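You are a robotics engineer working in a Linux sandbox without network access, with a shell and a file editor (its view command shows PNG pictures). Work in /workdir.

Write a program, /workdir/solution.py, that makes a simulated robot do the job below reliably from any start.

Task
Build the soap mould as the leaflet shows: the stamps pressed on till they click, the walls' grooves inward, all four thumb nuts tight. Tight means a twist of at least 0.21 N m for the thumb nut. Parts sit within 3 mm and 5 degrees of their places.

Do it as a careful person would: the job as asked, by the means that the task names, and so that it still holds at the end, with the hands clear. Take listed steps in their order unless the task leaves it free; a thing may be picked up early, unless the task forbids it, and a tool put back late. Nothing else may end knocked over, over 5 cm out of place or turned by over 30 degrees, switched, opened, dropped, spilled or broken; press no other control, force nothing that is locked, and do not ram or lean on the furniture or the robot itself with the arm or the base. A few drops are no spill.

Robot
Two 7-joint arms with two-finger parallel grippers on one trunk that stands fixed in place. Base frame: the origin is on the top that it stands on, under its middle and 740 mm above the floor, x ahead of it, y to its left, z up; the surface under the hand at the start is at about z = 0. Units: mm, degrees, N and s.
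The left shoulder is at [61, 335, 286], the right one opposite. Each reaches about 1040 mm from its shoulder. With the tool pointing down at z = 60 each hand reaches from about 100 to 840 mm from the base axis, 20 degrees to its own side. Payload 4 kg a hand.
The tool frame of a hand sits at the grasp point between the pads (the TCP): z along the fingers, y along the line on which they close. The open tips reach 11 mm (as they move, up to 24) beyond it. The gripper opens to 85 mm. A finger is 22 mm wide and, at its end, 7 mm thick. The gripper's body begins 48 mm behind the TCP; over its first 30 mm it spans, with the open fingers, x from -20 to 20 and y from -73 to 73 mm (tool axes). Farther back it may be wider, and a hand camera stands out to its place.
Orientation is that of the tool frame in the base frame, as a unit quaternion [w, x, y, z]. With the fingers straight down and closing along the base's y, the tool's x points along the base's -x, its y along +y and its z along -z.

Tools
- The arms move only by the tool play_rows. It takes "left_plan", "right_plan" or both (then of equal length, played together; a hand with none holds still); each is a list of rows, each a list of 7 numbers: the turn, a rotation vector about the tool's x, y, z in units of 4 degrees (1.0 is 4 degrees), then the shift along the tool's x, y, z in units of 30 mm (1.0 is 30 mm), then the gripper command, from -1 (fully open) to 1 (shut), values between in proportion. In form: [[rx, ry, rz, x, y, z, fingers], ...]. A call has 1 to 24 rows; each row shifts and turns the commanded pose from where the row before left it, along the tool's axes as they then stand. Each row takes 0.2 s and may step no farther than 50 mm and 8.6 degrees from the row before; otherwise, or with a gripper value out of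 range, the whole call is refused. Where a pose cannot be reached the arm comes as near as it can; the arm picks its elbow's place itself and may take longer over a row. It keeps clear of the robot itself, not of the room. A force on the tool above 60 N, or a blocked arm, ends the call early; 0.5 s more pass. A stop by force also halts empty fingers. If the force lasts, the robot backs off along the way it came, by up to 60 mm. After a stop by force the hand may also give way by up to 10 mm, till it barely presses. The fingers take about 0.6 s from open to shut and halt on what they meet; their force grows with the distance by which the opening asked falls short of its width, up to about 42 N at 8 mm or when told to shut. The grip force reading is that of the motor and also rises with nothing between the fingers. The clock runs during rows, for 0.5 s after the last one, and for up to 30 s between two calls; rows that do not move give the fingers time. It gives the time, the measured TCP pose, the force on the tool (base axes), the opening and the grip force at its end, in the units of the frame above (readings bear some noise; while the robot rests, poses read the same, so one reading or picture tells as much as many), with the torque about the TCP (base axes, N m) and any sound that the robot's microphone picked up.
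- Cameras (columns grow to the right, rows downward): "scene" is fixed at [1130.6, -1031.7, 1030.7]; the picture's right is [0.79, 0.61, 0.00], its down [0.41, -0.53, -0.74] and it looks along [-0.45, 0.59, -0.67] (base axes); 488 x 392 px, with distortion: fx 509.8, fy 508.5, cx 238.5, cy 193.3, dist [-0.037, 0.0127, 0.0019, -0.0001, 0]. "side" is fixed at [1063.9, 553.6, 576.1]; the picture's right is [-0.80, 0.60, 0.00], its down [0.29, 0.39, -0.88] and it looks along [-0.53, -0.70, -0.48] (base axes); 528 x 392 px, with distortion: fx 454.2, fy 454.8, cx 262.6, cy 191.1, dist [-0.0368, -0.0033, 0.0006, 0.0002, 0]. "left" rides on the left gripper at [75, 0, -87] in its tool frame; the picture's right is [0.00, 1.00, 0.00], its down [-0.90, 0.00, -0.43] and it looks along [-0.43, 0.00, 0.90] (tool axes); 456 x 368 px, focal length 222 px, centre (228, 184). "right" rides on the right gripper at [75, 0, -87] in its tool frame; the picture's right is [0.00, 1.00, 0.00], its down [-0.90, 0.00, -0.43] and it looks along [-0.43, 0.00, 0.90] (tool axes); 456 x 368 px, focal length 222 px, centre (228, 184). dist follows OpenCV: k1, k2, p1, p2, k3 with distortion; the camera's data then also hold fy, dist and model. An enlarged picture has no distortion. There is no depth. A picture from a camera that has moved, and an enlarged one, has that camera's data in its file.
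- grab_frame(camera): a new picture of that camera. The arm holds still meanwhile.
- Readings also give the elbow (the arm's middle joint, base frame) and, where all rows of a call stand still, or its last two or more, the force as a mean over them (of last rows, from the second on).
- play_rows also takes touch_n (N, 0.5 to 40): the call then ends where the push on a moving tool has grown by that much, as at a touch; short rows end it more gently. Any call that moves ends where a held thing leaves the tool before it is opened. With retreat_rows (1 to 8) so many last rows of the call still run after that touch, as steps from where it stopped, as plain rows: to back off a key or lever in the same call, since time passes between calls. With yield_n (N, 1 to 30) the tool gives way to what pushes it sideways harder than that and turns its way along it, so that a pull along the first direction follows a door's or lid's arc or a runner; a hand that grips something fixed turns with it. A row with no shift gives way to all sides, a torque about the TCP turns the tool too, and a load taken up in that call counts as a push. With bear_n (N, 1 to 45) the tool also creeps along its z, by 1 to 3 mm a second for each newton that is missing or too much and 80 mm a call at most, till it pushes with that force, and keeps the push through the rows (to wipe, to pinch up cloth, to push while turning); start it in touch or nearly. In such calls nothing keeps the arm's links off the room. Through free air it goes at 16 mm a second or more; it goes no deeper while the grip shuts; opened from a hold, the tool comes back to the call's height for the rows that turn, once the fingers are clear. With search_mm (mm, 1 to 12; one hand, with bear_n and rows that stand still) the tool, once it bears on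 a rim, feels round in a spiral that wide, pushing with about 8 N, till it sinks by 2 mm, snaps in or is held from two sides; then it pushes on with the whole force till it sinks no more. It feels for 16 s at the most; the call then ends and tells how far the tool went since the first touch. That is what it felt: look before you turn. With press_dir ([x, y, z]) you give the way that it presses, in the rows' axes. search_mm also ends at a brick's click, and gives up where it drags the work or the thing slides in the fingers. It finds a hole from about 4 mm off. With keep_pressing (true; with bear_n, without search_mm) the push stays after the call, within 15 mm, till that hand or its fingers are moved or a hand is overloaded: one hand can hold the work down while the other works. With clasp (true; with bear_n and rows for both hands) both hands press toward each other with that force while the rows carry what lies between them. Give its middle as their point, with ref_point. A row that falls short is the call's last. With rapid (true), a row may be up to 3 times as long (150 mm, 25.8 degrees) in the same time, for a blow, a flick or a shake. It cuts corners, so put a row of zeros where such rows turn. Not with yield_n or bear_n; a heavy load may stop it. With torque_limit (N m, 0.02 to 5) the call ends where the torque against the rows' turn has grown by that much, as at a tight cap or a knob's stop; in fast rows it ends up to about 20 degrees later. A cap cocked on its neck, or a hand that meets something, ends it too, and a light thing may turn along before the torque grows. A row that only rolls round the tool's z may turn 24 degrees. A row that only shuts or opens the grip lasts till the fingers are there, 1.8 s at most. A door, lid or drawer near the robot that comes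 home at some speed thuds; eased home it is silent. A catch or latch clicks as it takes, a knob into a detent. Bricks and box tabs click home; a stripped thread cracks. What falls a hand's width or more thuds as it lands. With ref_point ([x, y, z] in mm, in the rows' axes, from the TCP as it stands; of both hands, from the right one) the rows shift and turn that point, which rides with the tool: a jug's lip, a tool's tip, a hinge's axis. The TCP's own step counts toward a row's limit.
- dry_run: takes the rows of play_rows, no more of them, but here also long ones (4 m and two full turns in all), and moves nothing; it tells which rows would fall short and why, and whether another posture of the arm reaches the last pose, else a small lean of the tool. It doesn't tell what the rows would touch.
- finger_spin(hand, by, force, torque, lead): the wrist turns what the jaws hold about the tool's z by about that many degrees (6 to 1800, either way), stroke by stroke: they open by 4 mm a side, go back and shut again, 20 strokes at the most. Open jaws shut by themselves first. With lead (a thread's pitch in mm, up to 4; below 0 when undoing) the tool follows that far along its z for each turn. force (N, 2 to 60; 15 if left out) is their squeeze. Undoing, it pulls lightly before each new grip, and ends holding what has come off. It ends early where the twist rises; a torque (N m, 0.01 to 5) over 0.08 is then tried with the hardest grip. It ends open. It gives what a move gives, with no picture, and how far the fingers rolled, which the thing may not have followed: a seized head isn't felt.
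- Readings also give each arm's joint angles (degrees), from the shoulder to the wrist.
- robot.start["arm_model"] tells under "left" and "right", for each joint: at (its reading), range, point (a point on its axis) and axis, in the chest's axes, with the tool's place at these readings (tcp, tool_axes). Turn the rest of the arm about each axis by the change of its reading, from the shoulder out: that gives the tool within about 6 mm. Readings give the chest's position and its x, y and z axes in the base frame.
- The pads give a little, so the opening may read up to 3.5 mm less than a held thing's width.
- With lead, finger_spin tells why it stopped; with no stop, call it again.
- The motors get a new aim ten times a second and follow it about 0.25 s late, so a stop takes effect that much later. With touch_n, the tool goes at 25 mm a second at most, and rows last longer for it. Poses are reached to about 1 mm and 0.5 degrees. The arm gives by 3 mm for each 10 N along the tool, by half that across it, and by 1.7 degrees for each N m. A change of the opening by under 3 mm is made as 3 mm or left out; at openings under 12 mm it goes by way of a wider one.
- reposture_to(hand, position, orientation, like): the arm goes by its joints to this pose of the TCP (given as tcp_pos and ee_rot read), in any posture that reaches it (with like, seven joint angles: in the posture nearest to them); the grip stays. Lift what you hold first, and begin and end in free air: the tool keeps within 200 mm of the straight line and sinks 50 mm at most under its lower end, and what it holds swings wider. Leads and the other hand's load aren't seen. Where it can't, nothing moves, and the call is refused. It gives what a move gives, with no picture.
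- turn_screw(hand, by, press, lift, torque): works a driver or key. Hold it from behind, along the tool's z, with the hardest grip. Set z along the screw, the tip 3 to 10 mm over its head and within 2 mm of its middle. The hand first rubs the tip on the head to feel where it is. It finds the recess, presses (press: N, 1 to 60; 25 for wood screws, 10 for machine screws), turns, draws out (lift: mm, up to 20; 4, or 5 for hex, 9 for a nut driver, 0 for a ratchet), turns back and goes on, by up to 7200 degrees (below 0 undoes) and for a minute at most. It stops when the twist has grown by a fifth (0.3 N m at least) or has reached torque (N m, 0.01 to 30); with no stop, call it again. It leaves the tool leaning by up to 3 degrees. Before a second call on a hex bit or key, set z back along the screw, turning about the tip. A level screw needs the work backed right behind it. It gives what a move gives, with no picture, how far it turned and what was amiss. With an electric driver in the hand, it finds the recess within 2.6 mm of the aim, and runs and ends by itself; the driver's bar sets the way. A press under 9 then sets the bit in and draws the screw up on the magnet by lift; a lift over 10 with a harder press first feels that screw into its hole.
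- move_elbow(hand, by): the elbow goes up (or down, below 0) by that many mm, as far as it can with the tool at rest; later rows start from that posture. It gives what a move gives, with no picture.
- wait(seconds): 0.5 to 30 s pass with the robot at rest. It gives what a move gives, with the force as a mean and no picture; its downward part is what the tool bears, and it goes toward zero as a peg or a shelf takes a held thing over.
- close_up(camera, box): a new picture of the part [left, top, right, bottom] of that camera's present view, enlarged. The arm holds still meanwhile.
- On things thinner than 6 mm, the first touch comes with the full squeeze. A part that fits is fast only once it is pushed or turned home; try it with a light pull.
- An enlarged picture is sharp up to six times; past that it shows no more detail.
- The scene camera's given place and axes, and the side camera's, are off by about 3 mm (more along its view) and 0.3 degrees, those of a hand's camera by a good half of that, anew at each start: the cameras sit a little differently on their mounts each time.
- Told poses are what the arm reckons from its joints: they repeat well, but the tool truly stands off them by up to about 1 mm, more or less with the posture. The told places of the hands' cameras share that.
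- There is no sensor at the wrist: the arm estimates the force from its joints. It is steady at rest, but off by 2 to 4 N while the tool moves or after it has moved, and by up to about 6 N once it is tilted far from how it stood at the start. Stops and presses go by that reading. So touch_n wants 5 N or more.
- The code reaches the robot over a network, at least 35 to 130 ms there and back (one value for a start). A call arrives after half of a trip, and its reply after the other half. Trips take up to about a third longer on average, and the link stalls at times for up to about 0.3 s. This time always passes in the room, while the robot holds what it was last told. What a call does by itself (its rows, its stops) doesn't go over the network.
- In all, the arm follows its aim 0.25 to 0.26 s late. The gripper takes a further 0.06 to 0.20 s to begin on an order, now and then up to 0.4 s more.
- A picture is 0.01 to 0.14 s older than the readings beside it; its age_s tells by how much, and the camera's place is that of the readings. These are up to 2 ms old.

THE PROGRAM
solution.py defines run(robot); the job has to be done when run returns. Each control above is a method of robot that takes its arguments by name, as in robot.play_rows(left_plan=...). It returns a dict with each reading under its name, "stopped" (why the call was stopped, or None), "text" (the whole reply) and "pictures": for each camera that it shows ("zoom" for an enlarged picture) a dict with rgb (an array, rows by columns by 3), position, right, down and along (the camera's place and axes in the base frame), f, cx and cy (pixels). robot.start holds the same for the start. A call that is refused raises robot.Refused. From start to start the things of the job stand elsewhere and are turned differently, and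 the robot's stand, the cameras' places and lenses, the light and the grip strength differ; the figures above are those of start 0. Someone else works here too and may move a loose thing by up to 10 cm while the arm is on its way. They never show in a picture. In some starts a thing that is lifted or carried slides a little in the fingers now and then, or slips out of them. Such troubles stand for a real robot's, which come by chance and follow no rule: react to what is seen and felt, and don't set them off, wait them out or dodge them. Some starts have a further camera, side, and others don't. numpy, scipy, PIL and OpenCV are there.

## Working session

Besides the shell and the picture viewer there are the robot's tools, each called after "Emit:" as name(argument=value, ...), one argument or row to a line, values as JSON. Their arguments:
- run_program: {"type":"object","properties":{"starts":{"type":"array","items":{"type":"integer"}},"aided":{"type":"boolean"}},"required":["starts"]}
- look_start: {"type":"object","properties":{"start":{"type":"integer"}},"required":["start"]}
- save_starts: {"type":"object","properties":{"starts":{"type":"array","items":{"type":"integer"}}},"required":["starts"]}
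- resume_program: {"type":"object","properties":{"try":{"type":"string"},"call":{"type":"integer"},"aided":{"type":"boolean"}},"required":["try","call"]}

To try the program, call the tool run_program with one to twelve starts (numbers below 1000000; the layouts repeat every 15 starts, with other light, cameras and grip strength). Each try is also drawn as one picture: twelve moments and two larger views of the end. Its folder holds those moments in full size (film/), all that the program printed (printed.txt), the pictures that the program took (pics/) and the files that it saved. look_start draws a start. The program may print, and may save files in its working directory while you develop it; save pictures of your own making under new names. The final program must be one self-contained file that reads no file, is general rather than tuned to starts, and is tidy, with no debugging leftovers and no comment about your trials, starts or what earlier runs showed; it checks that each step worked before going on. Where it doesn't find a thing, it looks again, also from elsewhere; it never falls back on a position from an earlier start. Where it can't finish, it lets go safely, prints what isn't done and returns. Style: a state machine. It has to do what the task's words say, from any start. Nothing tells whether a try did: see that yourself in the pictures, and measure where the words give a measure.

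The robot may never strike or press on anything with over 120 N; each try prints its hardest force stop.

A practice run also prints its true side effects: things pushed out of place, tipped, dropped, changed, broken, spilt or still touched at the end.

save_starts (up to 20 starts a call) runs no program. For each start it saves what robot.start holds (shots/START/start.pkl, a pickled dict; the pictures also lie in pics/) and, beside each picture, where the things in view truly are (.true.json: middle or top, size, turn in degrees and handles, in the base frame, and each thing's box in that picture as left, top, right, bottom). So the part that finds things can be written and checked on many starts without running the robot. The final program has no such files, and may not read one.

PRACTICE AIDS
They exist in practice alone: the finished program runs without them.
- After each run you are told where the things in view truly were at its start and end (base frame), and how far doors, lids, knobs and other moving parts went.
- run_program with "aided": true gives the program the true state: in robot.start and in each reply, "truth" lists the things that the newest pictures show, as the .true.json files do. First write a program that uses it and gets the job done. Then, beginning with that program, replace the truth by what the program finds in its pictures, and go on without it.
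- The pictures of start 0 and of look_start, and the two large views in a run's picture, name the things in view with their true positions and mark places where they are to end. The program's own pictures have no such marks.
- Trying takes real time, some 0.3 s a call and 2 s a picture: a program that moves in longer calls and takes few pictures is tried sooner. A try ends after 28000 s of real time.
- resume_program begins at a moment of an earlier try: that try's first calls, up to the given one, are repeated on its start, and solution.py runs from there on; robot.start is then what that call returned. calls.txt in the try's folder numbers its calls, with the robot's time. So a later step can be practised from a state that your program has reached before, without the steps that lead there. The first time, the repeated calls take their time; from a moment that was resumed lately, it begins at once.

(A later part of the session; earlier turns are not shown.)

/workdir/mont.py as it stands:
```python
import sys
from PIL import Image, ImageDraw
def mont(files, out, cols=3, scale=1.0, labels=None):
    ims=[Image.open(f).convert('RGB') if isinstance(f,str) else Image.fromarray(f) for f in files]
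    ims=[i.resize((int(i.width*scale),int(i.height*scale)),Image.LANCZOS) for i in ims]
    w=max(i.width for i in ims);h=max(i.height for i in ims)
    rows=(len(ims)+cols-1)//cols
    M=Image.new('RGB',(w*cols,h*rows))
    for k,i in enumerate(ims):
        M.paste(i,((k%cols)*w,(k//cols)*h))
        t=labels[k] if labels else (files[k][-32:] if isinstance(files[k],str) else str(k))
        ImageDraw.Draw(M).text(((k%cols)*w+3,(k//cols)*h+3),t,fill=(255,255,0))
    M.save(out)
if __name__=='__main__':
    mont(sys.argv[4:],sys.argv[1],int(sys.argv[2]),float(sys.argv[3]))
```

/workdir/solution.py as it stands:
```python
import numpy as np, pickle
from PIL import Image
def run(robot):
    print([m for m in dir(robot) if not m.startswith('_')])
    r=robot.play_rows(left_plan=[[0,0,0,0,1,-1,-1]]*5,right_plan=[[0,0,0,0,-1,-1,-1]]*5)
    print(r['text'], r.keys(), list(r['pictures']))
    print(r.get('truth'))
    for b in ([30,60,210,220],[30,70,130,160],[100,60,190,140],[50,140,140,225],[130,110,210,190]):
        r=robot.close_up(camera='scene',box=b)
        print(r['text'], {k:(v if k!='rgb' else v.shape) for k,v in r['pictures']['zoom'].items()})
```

```bash
cd /workdir; ls -R runs; cut -c1-700 runs/003_start14/printed.txt | head -40; cat runs/003_start14/calls.txt
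```

```text
runs:
002_start14
003_start14

runs/002_start14:
pics

runs/002_start14/pics:
000_left.json
000_left.png
000_right.json
000_right.png
000_scene.json
000_scene.png
000_side.json
000_side.png

runs/003_start14:
calls.txt
film
film.png
pics
printed.txt
solution.py

runs/003_start14/film:
00_0s.png
01_0s.png
02_0s.png
03_0s.png
04_0s.png
05_0s.png
06_2s.png
07_2s.png
08_2s.png
09_2s.png
10_2s.png
11_2s.png

runs/003_start14/pics:
000_left.json
000_left.png
000_right.json
000_right.png
000_scene.json
000_scene.png
000_side.json
000_side.png
002_zoom.json
002_zoom.png
003_zoom.json
003_zoom.png
004_zoom.json
004_zoom.png
005_zoom.json
005_zoom.png
006_zoom.json
006_zoom.png
['Refused', 'start']
time_s: 1.7
left_tcp_pos: [363.6, 247.1, 513.7]
left_ee_rot: [0.002, -0.002, 1.0, -0.002]
left_ft_force: [0.4, 1.5, -0.6]
left_torque: [-0.14, -0.08, -0.02]
left_opening: 85.3
left_gripper_force: 0.0
left_joint angles: [1.4, 3.5, -15.0, 64.7, 0.8, 111.6, 163.8]
left_elbow: [84.0, 335.0, 705.8]
right_tcp_pos: [420.7, -335.5, 519.5]
right_ee_rot: [0.001, 0.0, 1.0, 0.002]
right_ft_force: [-1.3, -0.3, -0.4]
right_torque: [-0.06, -0.13, 0.03]
right_opening: 85.3
right_gripper_force: 0.0
right_joint angles: [-34.6, 15.3, -52.4, 54.6, 13.2, 115.2, 169.0]
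right_elbow: [143.1, -397.1, 692.9]
left joints allow a turn about the tool's z of: [10.0, -340.0]
right joints allow a turn about the tool's z of: [360.0, -10.0]
chest position: [0.2, 0.0, 285.9]
chest axes: [[1.0, 0.0, 0.0], [0.0, 1.0, 0.0], [0.0, 0.0, 1.0]] dict_keys(['stopped', 'text', 'time_s', 'left_tcp_pos', 'left_ee_rot', 'left_ft_force', 'left_torque', 'left_opening', 'left_gripper_force', 'left_joint angles', 'left_elbow', 'right_tcp_pos', 'right_ee_rot', 'right_ft_force', 'right_torque', 'right_opening', 'right_gripper_force', 'right_joint angles', 'right_elbow', "left joints allow a turn about the tool's z of", "right joints allow a turn about the tool's z of", 'chest position', 'chest axes', 'truth', 'pictures']) []
[{'name': 'soap mould base', 'centre': [407.0, -69.0, 60.0], 'size': [260.0, 210.0, 91.0], 'yaw': 83.0, 'tilt': 0, 'foot_top_z': [14.0, 105.0]}, {'name': 'long mould wall', 'centre': [360.0, -453.0, 37.0], 'size': [244.0, 21.0, 45.0], 'yaw': 176.0, 'tilt': 0, 'foot_top_z': [14.0, 59.0]}, {'name': 'short mould wall', 'centre': [380.0, -299.0, 37.0], 'size': [159.0, 12.0, 45.0], 'yaw': 173.0, 'tilt': 0, 'foot_top_z': [14.0, 59.0]}, {'name': 'long mould wall', 'centre': [387.0, -364.0, 37.0], 'size': [244.0, 21.0, 45.0], 'yaw': 173.0, 'tilt': 0, 'foot_top_z': [14.0, 59.0]}, {'name': 'short mould wall', 'centre': [387.0, -244.0, 37.0], 'size': [159.0, 12.0, 45.0], 'yaw': 173.0, 'tilt': 0, 'foot_
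2.41 times; it has an f, cx and cy of its own {'position': array([ 834.4, -816.2,  737.8]), 'right': array([0.9008, 0.4343, 0.    ]), 'down': array([ 0.2748, -0.57  , -0.7744]), 'along': array([-0.3363,  0.6975, -0.6327]), 'f': 1035.6, 'cx': 532.8, 'cy': 327.0, 'age_s': 0.046, 'rgb': (392, 488, 3)}
4.26 times; it has an f, cx and cy of its own {'position': array([ 834.4, -816.2,  737.8]), 'right': array([0.9008, 0.4343, 0.    ]), 'down': array([ 0.2748, -0.57  , -0.7744]), 'along': array([-0.3363,  0.6975, -0.6327]), 'f': 1831.0, 'cx': 925.8, 'cy': 534.6, 'age_s': 0.019, 'rgb': (392, 488, 3)}
4.81 times; it has an f, cx and cy of its own {'position': array([ 834.4, -816.2,  737.8]), 'right': array([0.9008, 0.4343, 0.    ]), 'down': array([ 0.2748, -0.57  , -0.7744]), 'along': array([-0.3363,  0.6975, -0.6327]), 'f': 2066.9, 'cx': 697.0, 'cy': 649.5, 'age_s': 0.036, 'rgb': (392, 488, 3)}
4.56 times; it has an f, cx and cy of its own {'position': array([ 834.4, -816.2,  737.8]), 'right': array([0.9008, 0.4343, 0.    ]), 'down': array([ 0.2748, -0.57  , -0.7744]), 'along': array([-0.3363,  0.6975, -0.6327]), 'f': 1959.0, 'cx': 902.4, 'cy': 246.2, 'age_s': 0.029, 'rgb': (392, 488, 3)}
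4.85 times; it has an f, cx and cy of its own {'position': array([ 834.4, -816.2,  737.8]), 'right': array([0.9008, 0.4343, 0.    ]), 'down': array([ 0.2748, -0.57  , -0.7744]), 'along': array([-0.3363,  0.6975, -0.6327]), 'f': 2084.1, 'cx': 577.6, 'cy': 407.6, 'age_s': 0.046, 'rgb': (392, 488, 3)}
1 1.7 s play_rows
2 1.8 s close_up
3 1.8 s close_up
4 1.8 s close_up
5 1.9 s close_up
6 1.9 s close_up
```

View /workdir/runs/003_start14/film.png

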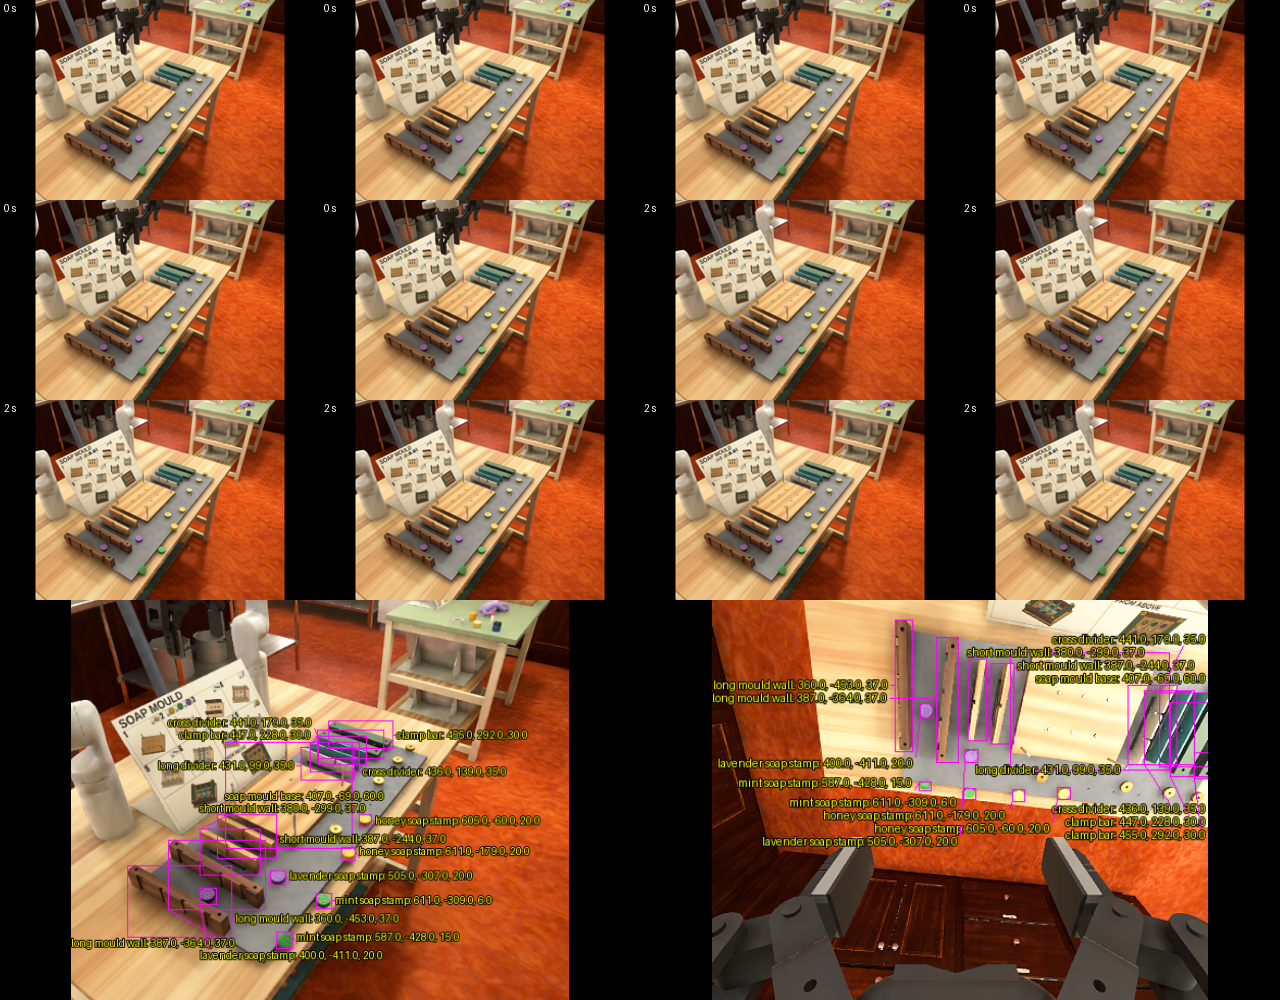

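```bash
cd /workdir; python3 mont.py v/a.png 2 1.5 runs/003_start14/pics/00{3,4,5,6}_zoom.png
```

```text
(no output)
```

View /workdir/v/a.png

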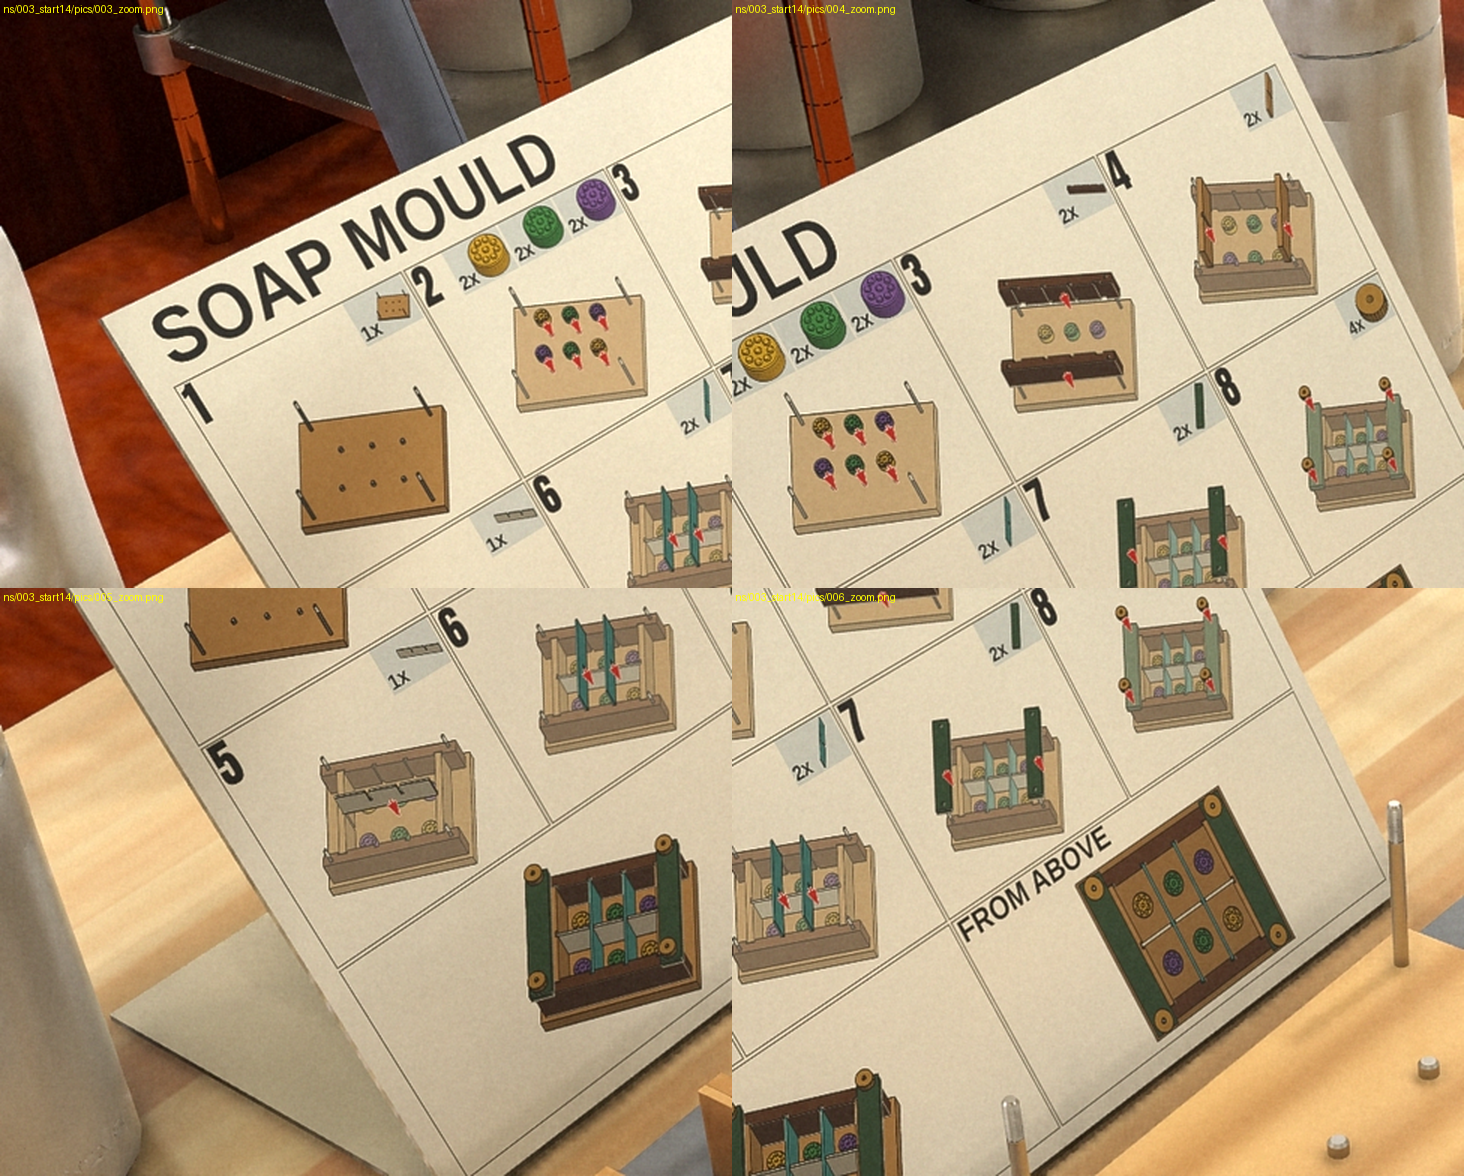

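```bash
cd /workdir; mkdir -p dev
cat > dev/lib0.py <<'E'
import numpy as np, pickle, cv2
from scipy.spatial.transform import Rotation as Rot
np.set_printoptions(precision=2, suppress=True, linewidth=200)
def q2R(q): return Rot.from_quat([q[1],q[2],q[3],q[0]]).as_matrix()
def Rz(d): return Rot.from_euler('z',d,degrees=True).as_matrix()
def Ry(d): return Rot.from_euler('y',d,degrees=True).as_matrix()
def Rx(d): return Rot.from_euler('x',d,degrees=True).as_matrix()
DOWN=np.diag([-1.,1,-1])
class Bot:
    def __init__(s,robot):
        s.r=robot; s.last=robot.start; s.g={'left':-1,'right':-1}; s.n=0
    def pose(s,h): return np.array(s.last[h+'_tcp_pos']),q2R(s.last[h+'_ee_rot'])
    def rows(s,h,p,R,step=40,turn=8,g=None):
        p0,R0=s.pose(h)
        rv=Rot.from_matrix(R0.T@R).as_rotvec(degrees=True)
        n=int(max(1,np.ceil(np.linalg.norm(p-p0)/step),np.ceil(np.linalg.norm(rv)/turn)))
        out=[]
        for i in range(n):
            Ri=R0@Rot.from_rotvec(rv*i/n,degrees=True).as_matrix()
            out.append([float(v) for v in list(rv/n/4)+list(Ri.T@(p-p0)/n/30)+[s.g[h] if g is None else g]])
        return out
    def play(s,h,rows,**k):
        for i in range(0,len(rows),24):
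            s.last=s.r.play_rows(**{h+'_plan':rows[i:i+24]},**k)
            if s.last['stopped']: print('STOP',s.last['stopped']); break
        return s.last
    def move(s,h,p,R,step=40,**k):
        p=np.array(p,float)
        s.play(h,s.rows(h,p,R,step),**k)
        p1,R1=s.pose(h)
        print(h,'err',p1-p,Rot.from_matrix(R1@R.T).as_rotvec(degrees=True),'t',s.last['time_s'],'F',s.last[h+'_ft_force'],s.last[h+'_joint angles'])
    def grip(s,h,g):
        s.g[h]=g; s.play(h,[[0,0,0,0,0,0,g]])
        print('grip',g,s.last[h+'_opening'],s.last[h+'_gripper_force'],s.last['time_s'])
    def keep(s,r,c,tag):
        p=dict(r['pictures'][c]); p['read']={k:v for k,v in r.items() if k not in('pictures','text')}
        pickle.dump(p,open(f'{tag}.pkl','wb')); return p
    def pic(s,c,tag):
        r=s.r.grab_frame(camera=c); return s.keep(r,c,tag)
    def zoom(s,c,box,tag):
        r=s.r.close_up(camera=c,box=[float(v) for v in box]); return s.keep(r,'zoom',tag)
    def zoom_at(s,h,P,z,tag):
        p,R=s.pose(h); q=R.T@(np.array(P)-p)-[75,0,-87]
        d=q@[-.43,0,.903]; u=228+222.5*q[1]/d; v=184+222.5*(q@[-.903,0,-.43])/d
        w,hh=228/z,184/z
        u=np.clip(u,w,456-w); v=np.clip(v,hh,368-hh)
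        return s.zoom(h,[u-w,v-hh,u+w,v+hh],tag)
E
cat > dev/e1.py <<'E'
def run(robot):
    b=Bot(robot)
    b.move('left',[400,350,400],DOWN)
    b.move('right',[480,-69,260],DOWN)
    b.pic('right','a0')
    b.zoom_at('right',[407,-69,30],2,'a1')
    b.zoom_at('right',[407,-69,30],4,'a2')
    b.move('right',[450,-330,220],DOWN)
    b.pic('right','a3')
    b.zoom_at('right',[460,-370,50],4,'a4')
    b.zoom_at('right',[400,-270,50],3,'a5')
    b.zoom_at('right',[505,-307,20],6,'a6')
    b.zoom_at('right',[587,-428,20],6,'a7')
    b.move('right',[450,-400,300],DOWN)
    b.move('left',[500,200,220],DOWN)
    b.pic('left','a8')
    b.zoom_at('left',[431,99,35],2.5,'a9')
    b.zoom_at('left',[520,240,35],4,'a10')
    b.move('left',[650,120,200],DOWN)
    b.pic('left','a11')
    for g in (0,0.5,0.8,1): b.grip('left',g)
    b.pic('left','a12')
    print(b.last['text'])
E
cat dev/lib0.py dev/e1.py > solution.py
```

```text
(no output)
```

Emit:
run_program(
  starts=[14],
)

```text
start 14: the program ran to its end; ended at 18 s after 23 calls; force stops 0; side effects: none; picture: runs/004_start14/film.png
truly, at the start (base frame, mm): soap mould base middle [407.0, -69.0, 60.0], turned 83.0 degrees; long mould wall middle [360.0, -453.0, 37.0], turned 176.0 degrees; short mould wall middle [380.0, -299.0, 37.0], turned 173.0 degrees; long mould wall middle [387.0, -364.0, 37.0], turned 173.0 degrees; short mould wall middle [387.0, -244.0, 37.0], turned 173.0 degrees; long divider middle [431.0, 99.0, 35.0], turned 173.0 degrees; cross divider middle [436.0, 139.0, 35.0], turned 173.0 degrees; clamp bar middle [447.0, 228.0, 30.0], turned 173.0 degrees; cross divider middle [441.0, 179.0, 35.0], turned 173.0 degrees; clamp bar middle [455.0, 292.0, 30.0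], turned 173.0 degrees; lavender soap stamp middle [400.0, -411.0, 20.0], turned -4.0 degrees; mint soap stamp middle [611.0, -309.0, 6.0], turned -124.0 degrees; honey soap stamp middle [611.0, -179.0, 20.0], turned 51.0 degrees; honey soap stamp middle [605.0, -60.0, 20.0], turned 34.0 degrees; mint soap stamp middle [587.0, -428.0, 15.0], turned -164.0 degrees; lavender soap stamp middle [505.0, -307.0, 20.0], turned 55.0 degrees
truly, at the end (base frame, mm): soap mould base middle [407.0, -69.0, 60.0], turned 83.0 degrees; long mould wall middle [360.0, -453.0, 37.0], turned 176.0 degrees; short mould wall middle [380.0, -299.0, 37.0], turned 173.0 degrees; long mould wall middle [387.0, -364.0, 37.0], turned 173.0 degrees; short mould wall middle [387.0, -244.0, 37.0], turned 173.0 degrees; long divider middle [431.0, 99.0, 35.0], turned 173.0 degrees; cross divider middle [436.0, 139.0, 35.0], turned 173.0 degrees; clamp bar middle [447.0, 228.0, 30.0], turned 173.0 degrees; cross divider middle [441.0, 179.0, 35.0], turned 173.0 degrees; clamp bar middle [455.0, 292.0, 30.0], turned 173.0 degrees; lavender soap stamp middle [400.0, -411.0, 20.0], turned -4.0 degrees; mint soap stamp middle [611.0, -309.0, 6.0], turned -124.0 degrees; honey soap stamp middle [611.0, -179.0, 20.0], turned 51.0 degrees; honey soap stamp middle [605.0, -60.0, 20.0], turned 34.0 degrees; mint soap stamp middle [587.0, -428.0, 15.0], turned -164.0 degrees; lavender soap stamp middle [505.0, -307.0, 20.0], turned 55.0 degrees
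left err [ 0.3 -0.3  0. ] [0.11 0.   0.11] t 3.4 F [-0.6, -1.2, 0.1] [-54.3, 8.9, -59.7, 84.3, 7.7, 91.2, 175.0]
right err [0.3 0.2 0.4] [0.   0.11 0.11] t 5.0 F [-1.1, -1.3, -0.3] [4.7, 35.4, -48.3, 77.8, 26.2, 78.2, 127.2]
right err [-1.  -0.5 -0.7] [ 0.34 -0.11  0.11] t 7.0 F [-0.7, 0.3, 0.3] [-38.6, 25.0, -52.9, 103.2, 21.9, 62.8, 158.1]
right err [-0.8  0.3  0.3] [-0.57 -0.11 -0.34] t 8.4 F [-1.5, 0.0, 0.3] [-51.0, 21.3, -57.4, 92.0, 18.9, 76.8, 170.8]
left err [-1.4  0.3  1.3] [0.   0.   0.11] t 11.1 F [2.1, -0.3, -0.1] [-15.1, 33.6, -50.7, 90.2, 27.2, 69.4, 139.2]
left err [ 1.2 -0.6 -0.3] [ 0.11  0.   -0.46] t 13.6 F [0.6, 1.6, -0.1] [4.8, 54.9, -43.0, 49.5, 34.1, 85.4, 144.3]
grip 0 42.8 0.1 15.5
grip 0.5 20.9 0.0 16.4
grip 0.8 7.6 0.0 17.4
grip 1 0.0 38.8 18.3
time_s: 18.3
left_tcp_pos: [650.3, 118.7, 198.7]
left_ee_rot: [0.0, 0.004, 1.0, 0.001]
left_ft_force: [2.1, 1.1, -0.6]
left_mean force: [2.23, 0.93, -0.58]
left_torque: [-0.2, 0.19, -0.04]
left_opening: 0.0
left_gripper_force: 38.8
left_joint angles: [4.8, 54.9, -43.1, 49.8, 34.2, 85.2, 144.1]
left_elbow: [401.1, 308.9, 531.0]
right_tcp_pos: [449.3, -399.3, 300.4]
right_ee_rot: [0.0, 0.003, 1.0, -0.005]
right_ft_force: [-1.1, 0.7, 0.5]
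right_mean force: [-1.16, 0.73, 0.47]
right_torque: [-0.32, 0.01, 0.09]
right_opening: 85.3
right_gripper_force: 0.1
right_joint angles: [-50.8, 21.4, -57.3, 91.9, 18.9, 76.9, 170.7]
right_elbow: [147.1, -450.2, 679.9]
left joints allow a turn about the tool's z of: [40.0, -350.0]
chest position: [0.2, 0.0, 285.9]
chest axes: [[1.0, 0.0, 0.0], [0.0, 1.0, 0.0], [0.0, 0.0, 1.0]]
```

```bash
cd /workdir; ls runs/004_start14 runs/004_start14/pics | head -60; cd runs/004_start14/pics; python3 ../../../mont.py ../../../v/a.png 3 1.15 $(ls *.png | grep -v ^000 )
```

```text
runs/004_start14:
a0.pkl
a1.pkl
a10.pkl
a11.pkl
a12.pkl
a2.pkl
a3.pkl
a4.pkl
a5.pkl
a6.pkl
a7.pkl
a8.pkl
a9.pkl
calls.txt
film
film.png
pics
printed.txt
solution.py

runs/004_start14/pics:
000_left.json
000_left.png
000_right.json
000_right.png
000_scene.json
000_scene.png
000_side.json
000_side.png
003_right.json
003_right.png
004_zoom.json
004_zoom.png
006_zoom.json
006_zoom.png
008_right.json
008_right.png
009_zoom.json
009_zoom.png
010_zoom.json
010_zoom.png
011_zoom.json
011_zoom.png
012_zoom.json
012_zoom.png
016_left.json
016_left.png
017_zoom.json
017_zoom.png
018_zoom.json
018_zoom.png
020_left.json
020_left.png
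026_left.json
026_left.png
```

View /workdir/v/a.png

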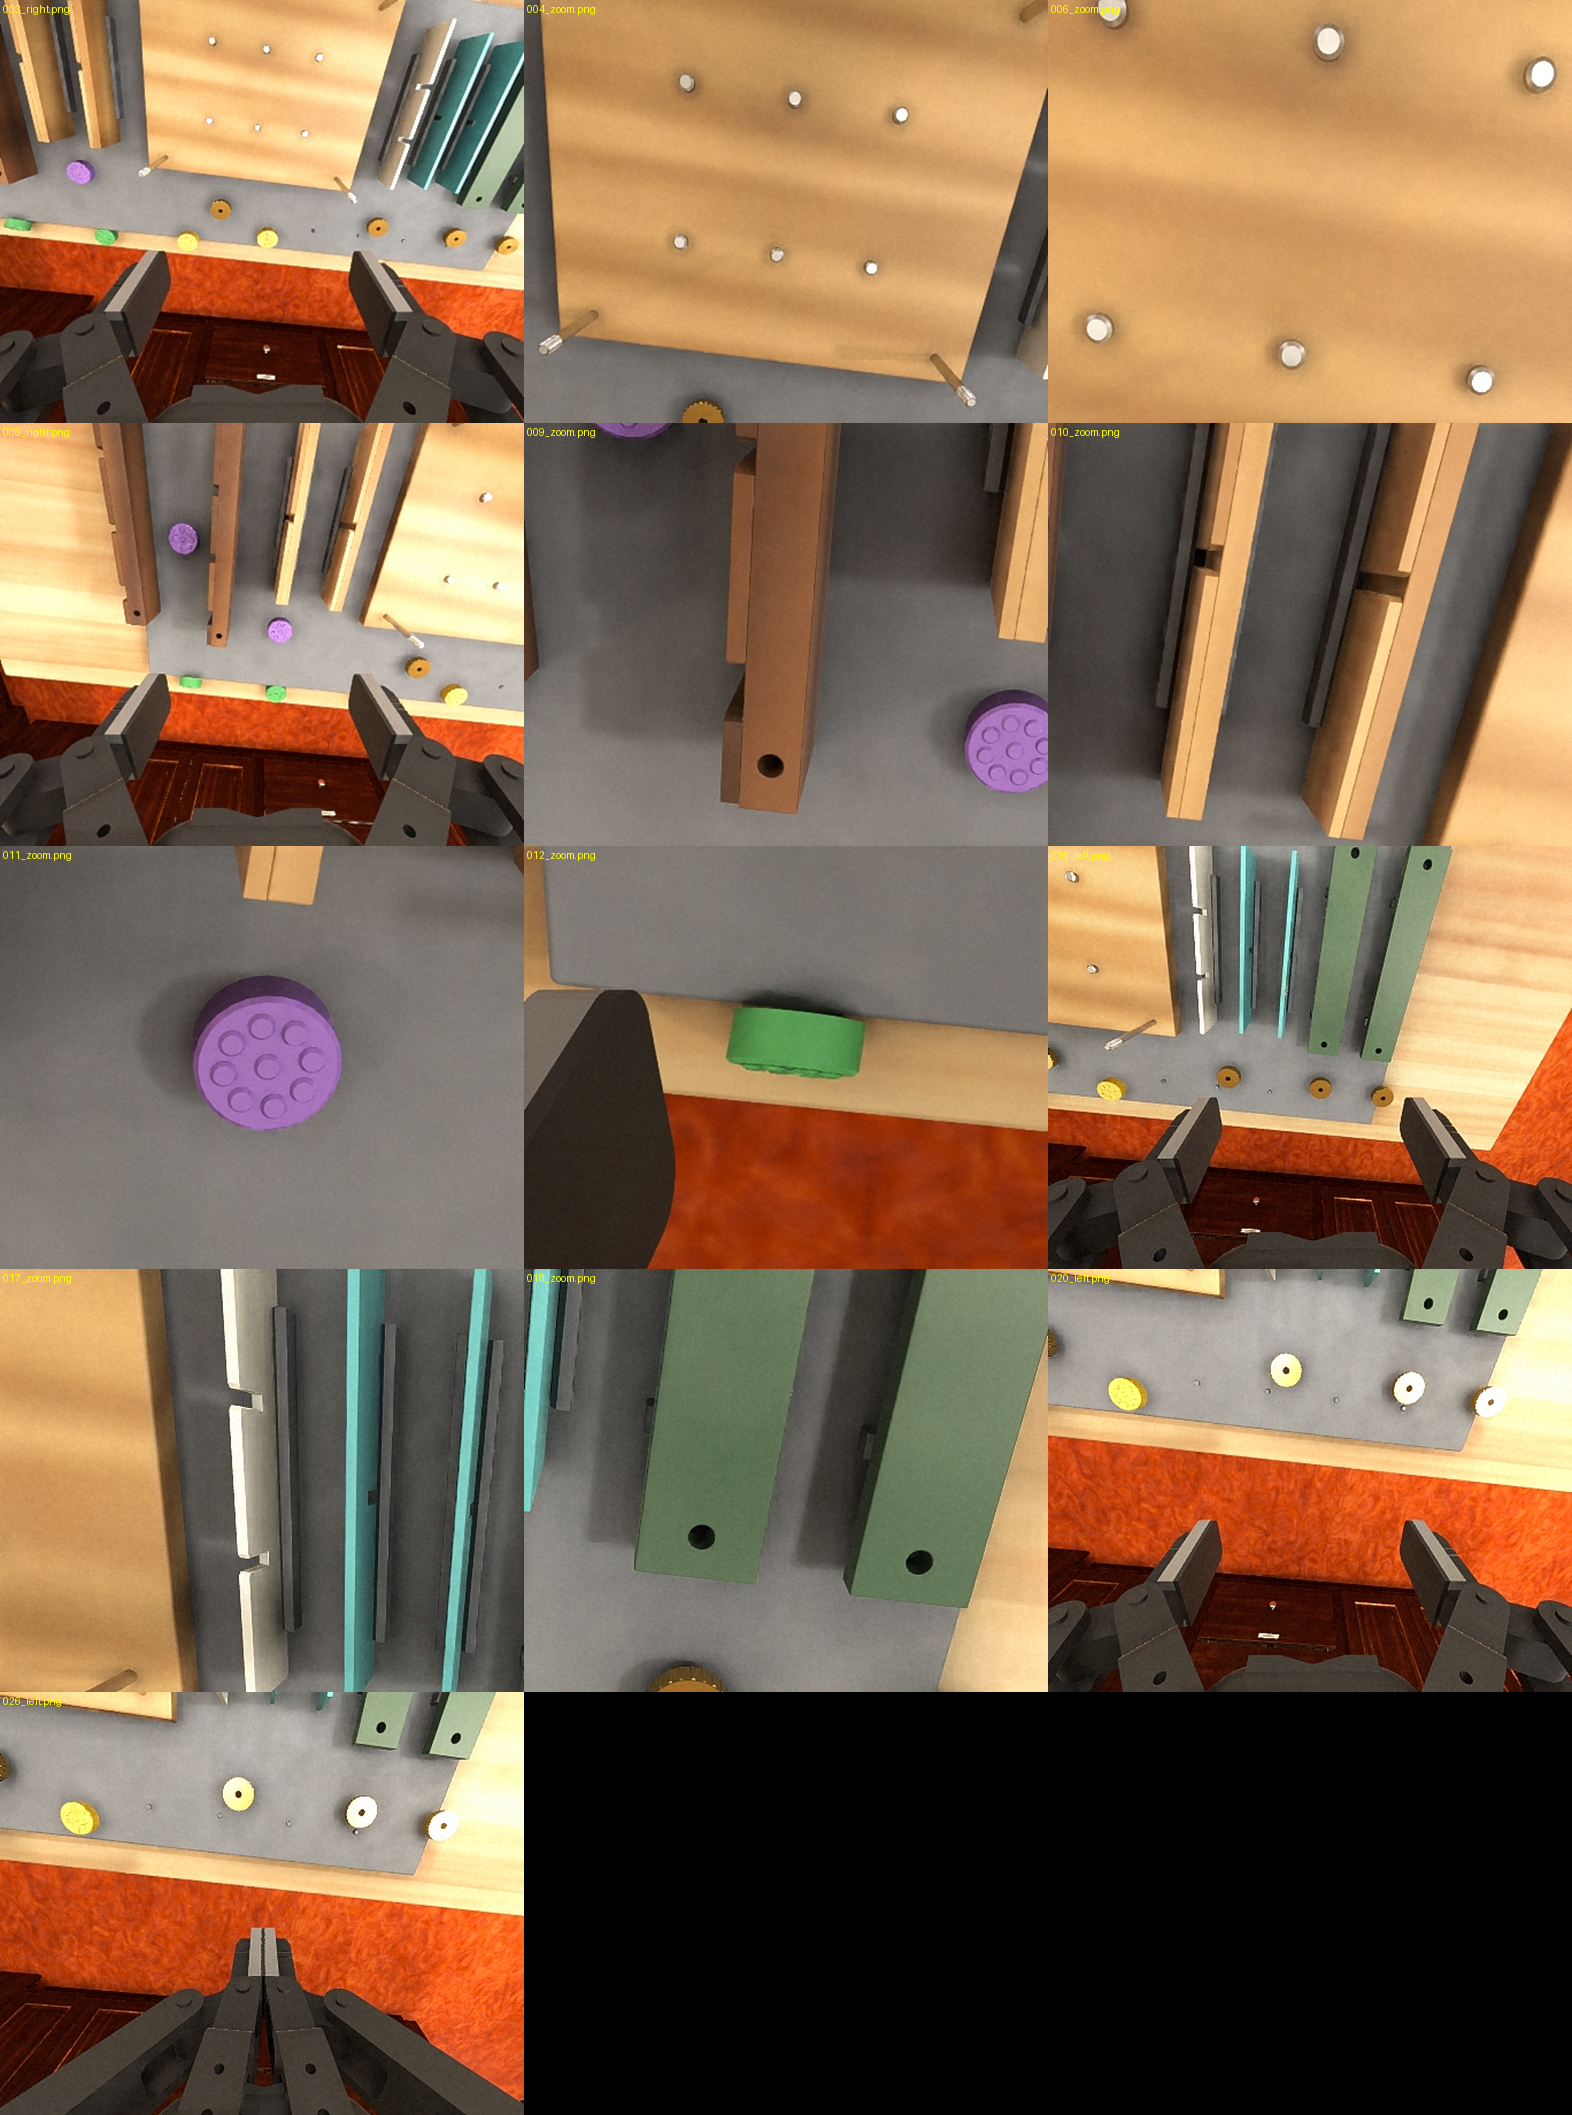

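```bash
cd /workdir; cat > dev/e2.py <<'E'
def run(robot):
    b=Bot(robot)
    base=[t for t in robot.start['truth'] if 'base' in t['name']][0]
    c=np.array(base['centre']); yaw=base['yaw']-90
    F=lambda x,y,z: c*[1,1,0]+Rz(yaw)@np.array([x,y,z],float)
    b.move('left',b.pose('left')[0]*[1,1,0]+[0,0,420],DOWN)
    b.move('right',b.pose('right')[0]*[1,1,0]+[0,0,420],DOWN)
    b.move('left',[450,300,420],DOWN)
    b.move('right',[480,-300,420],DOWN)
    b.pic('left','sl'); b.pic('right','sr')
    sc=robot.start['pictures']['scene']
    q=F(-215,0,150)-sc['position']; d=q@sc['along']
    u=sc['cx']+sc['f']*(q@sc['right'])/d; v=sc['cy']+sc['f']*(q@sc['down'])/d
    w=sc['f']*230/d
    H,W=sc['rgb'].shape[:2]
    b.zoom('scene',[max(0,u-w),max(0,v-w*.8),min(W,u+w),min(H,v+w*.8)],'leaf')
    b.move('left',F(150,200,330),DOWN)
    b.zoom_at('left',F(190,220,20),1.6,'n0')
    b.zoom_at('left',F(190,50,20),2.5,'n1')
    b.zoom_at('left',F(190,200,20),2.5,'n2')
    b.zoom_at('left',F(190,350,20),2.5,'n3')
E
cat dev/lib0.py dev/e2.py | sed "s/^        print(h,'err'.*$/        pass/" > solution.py
```

```text
(no output)
```

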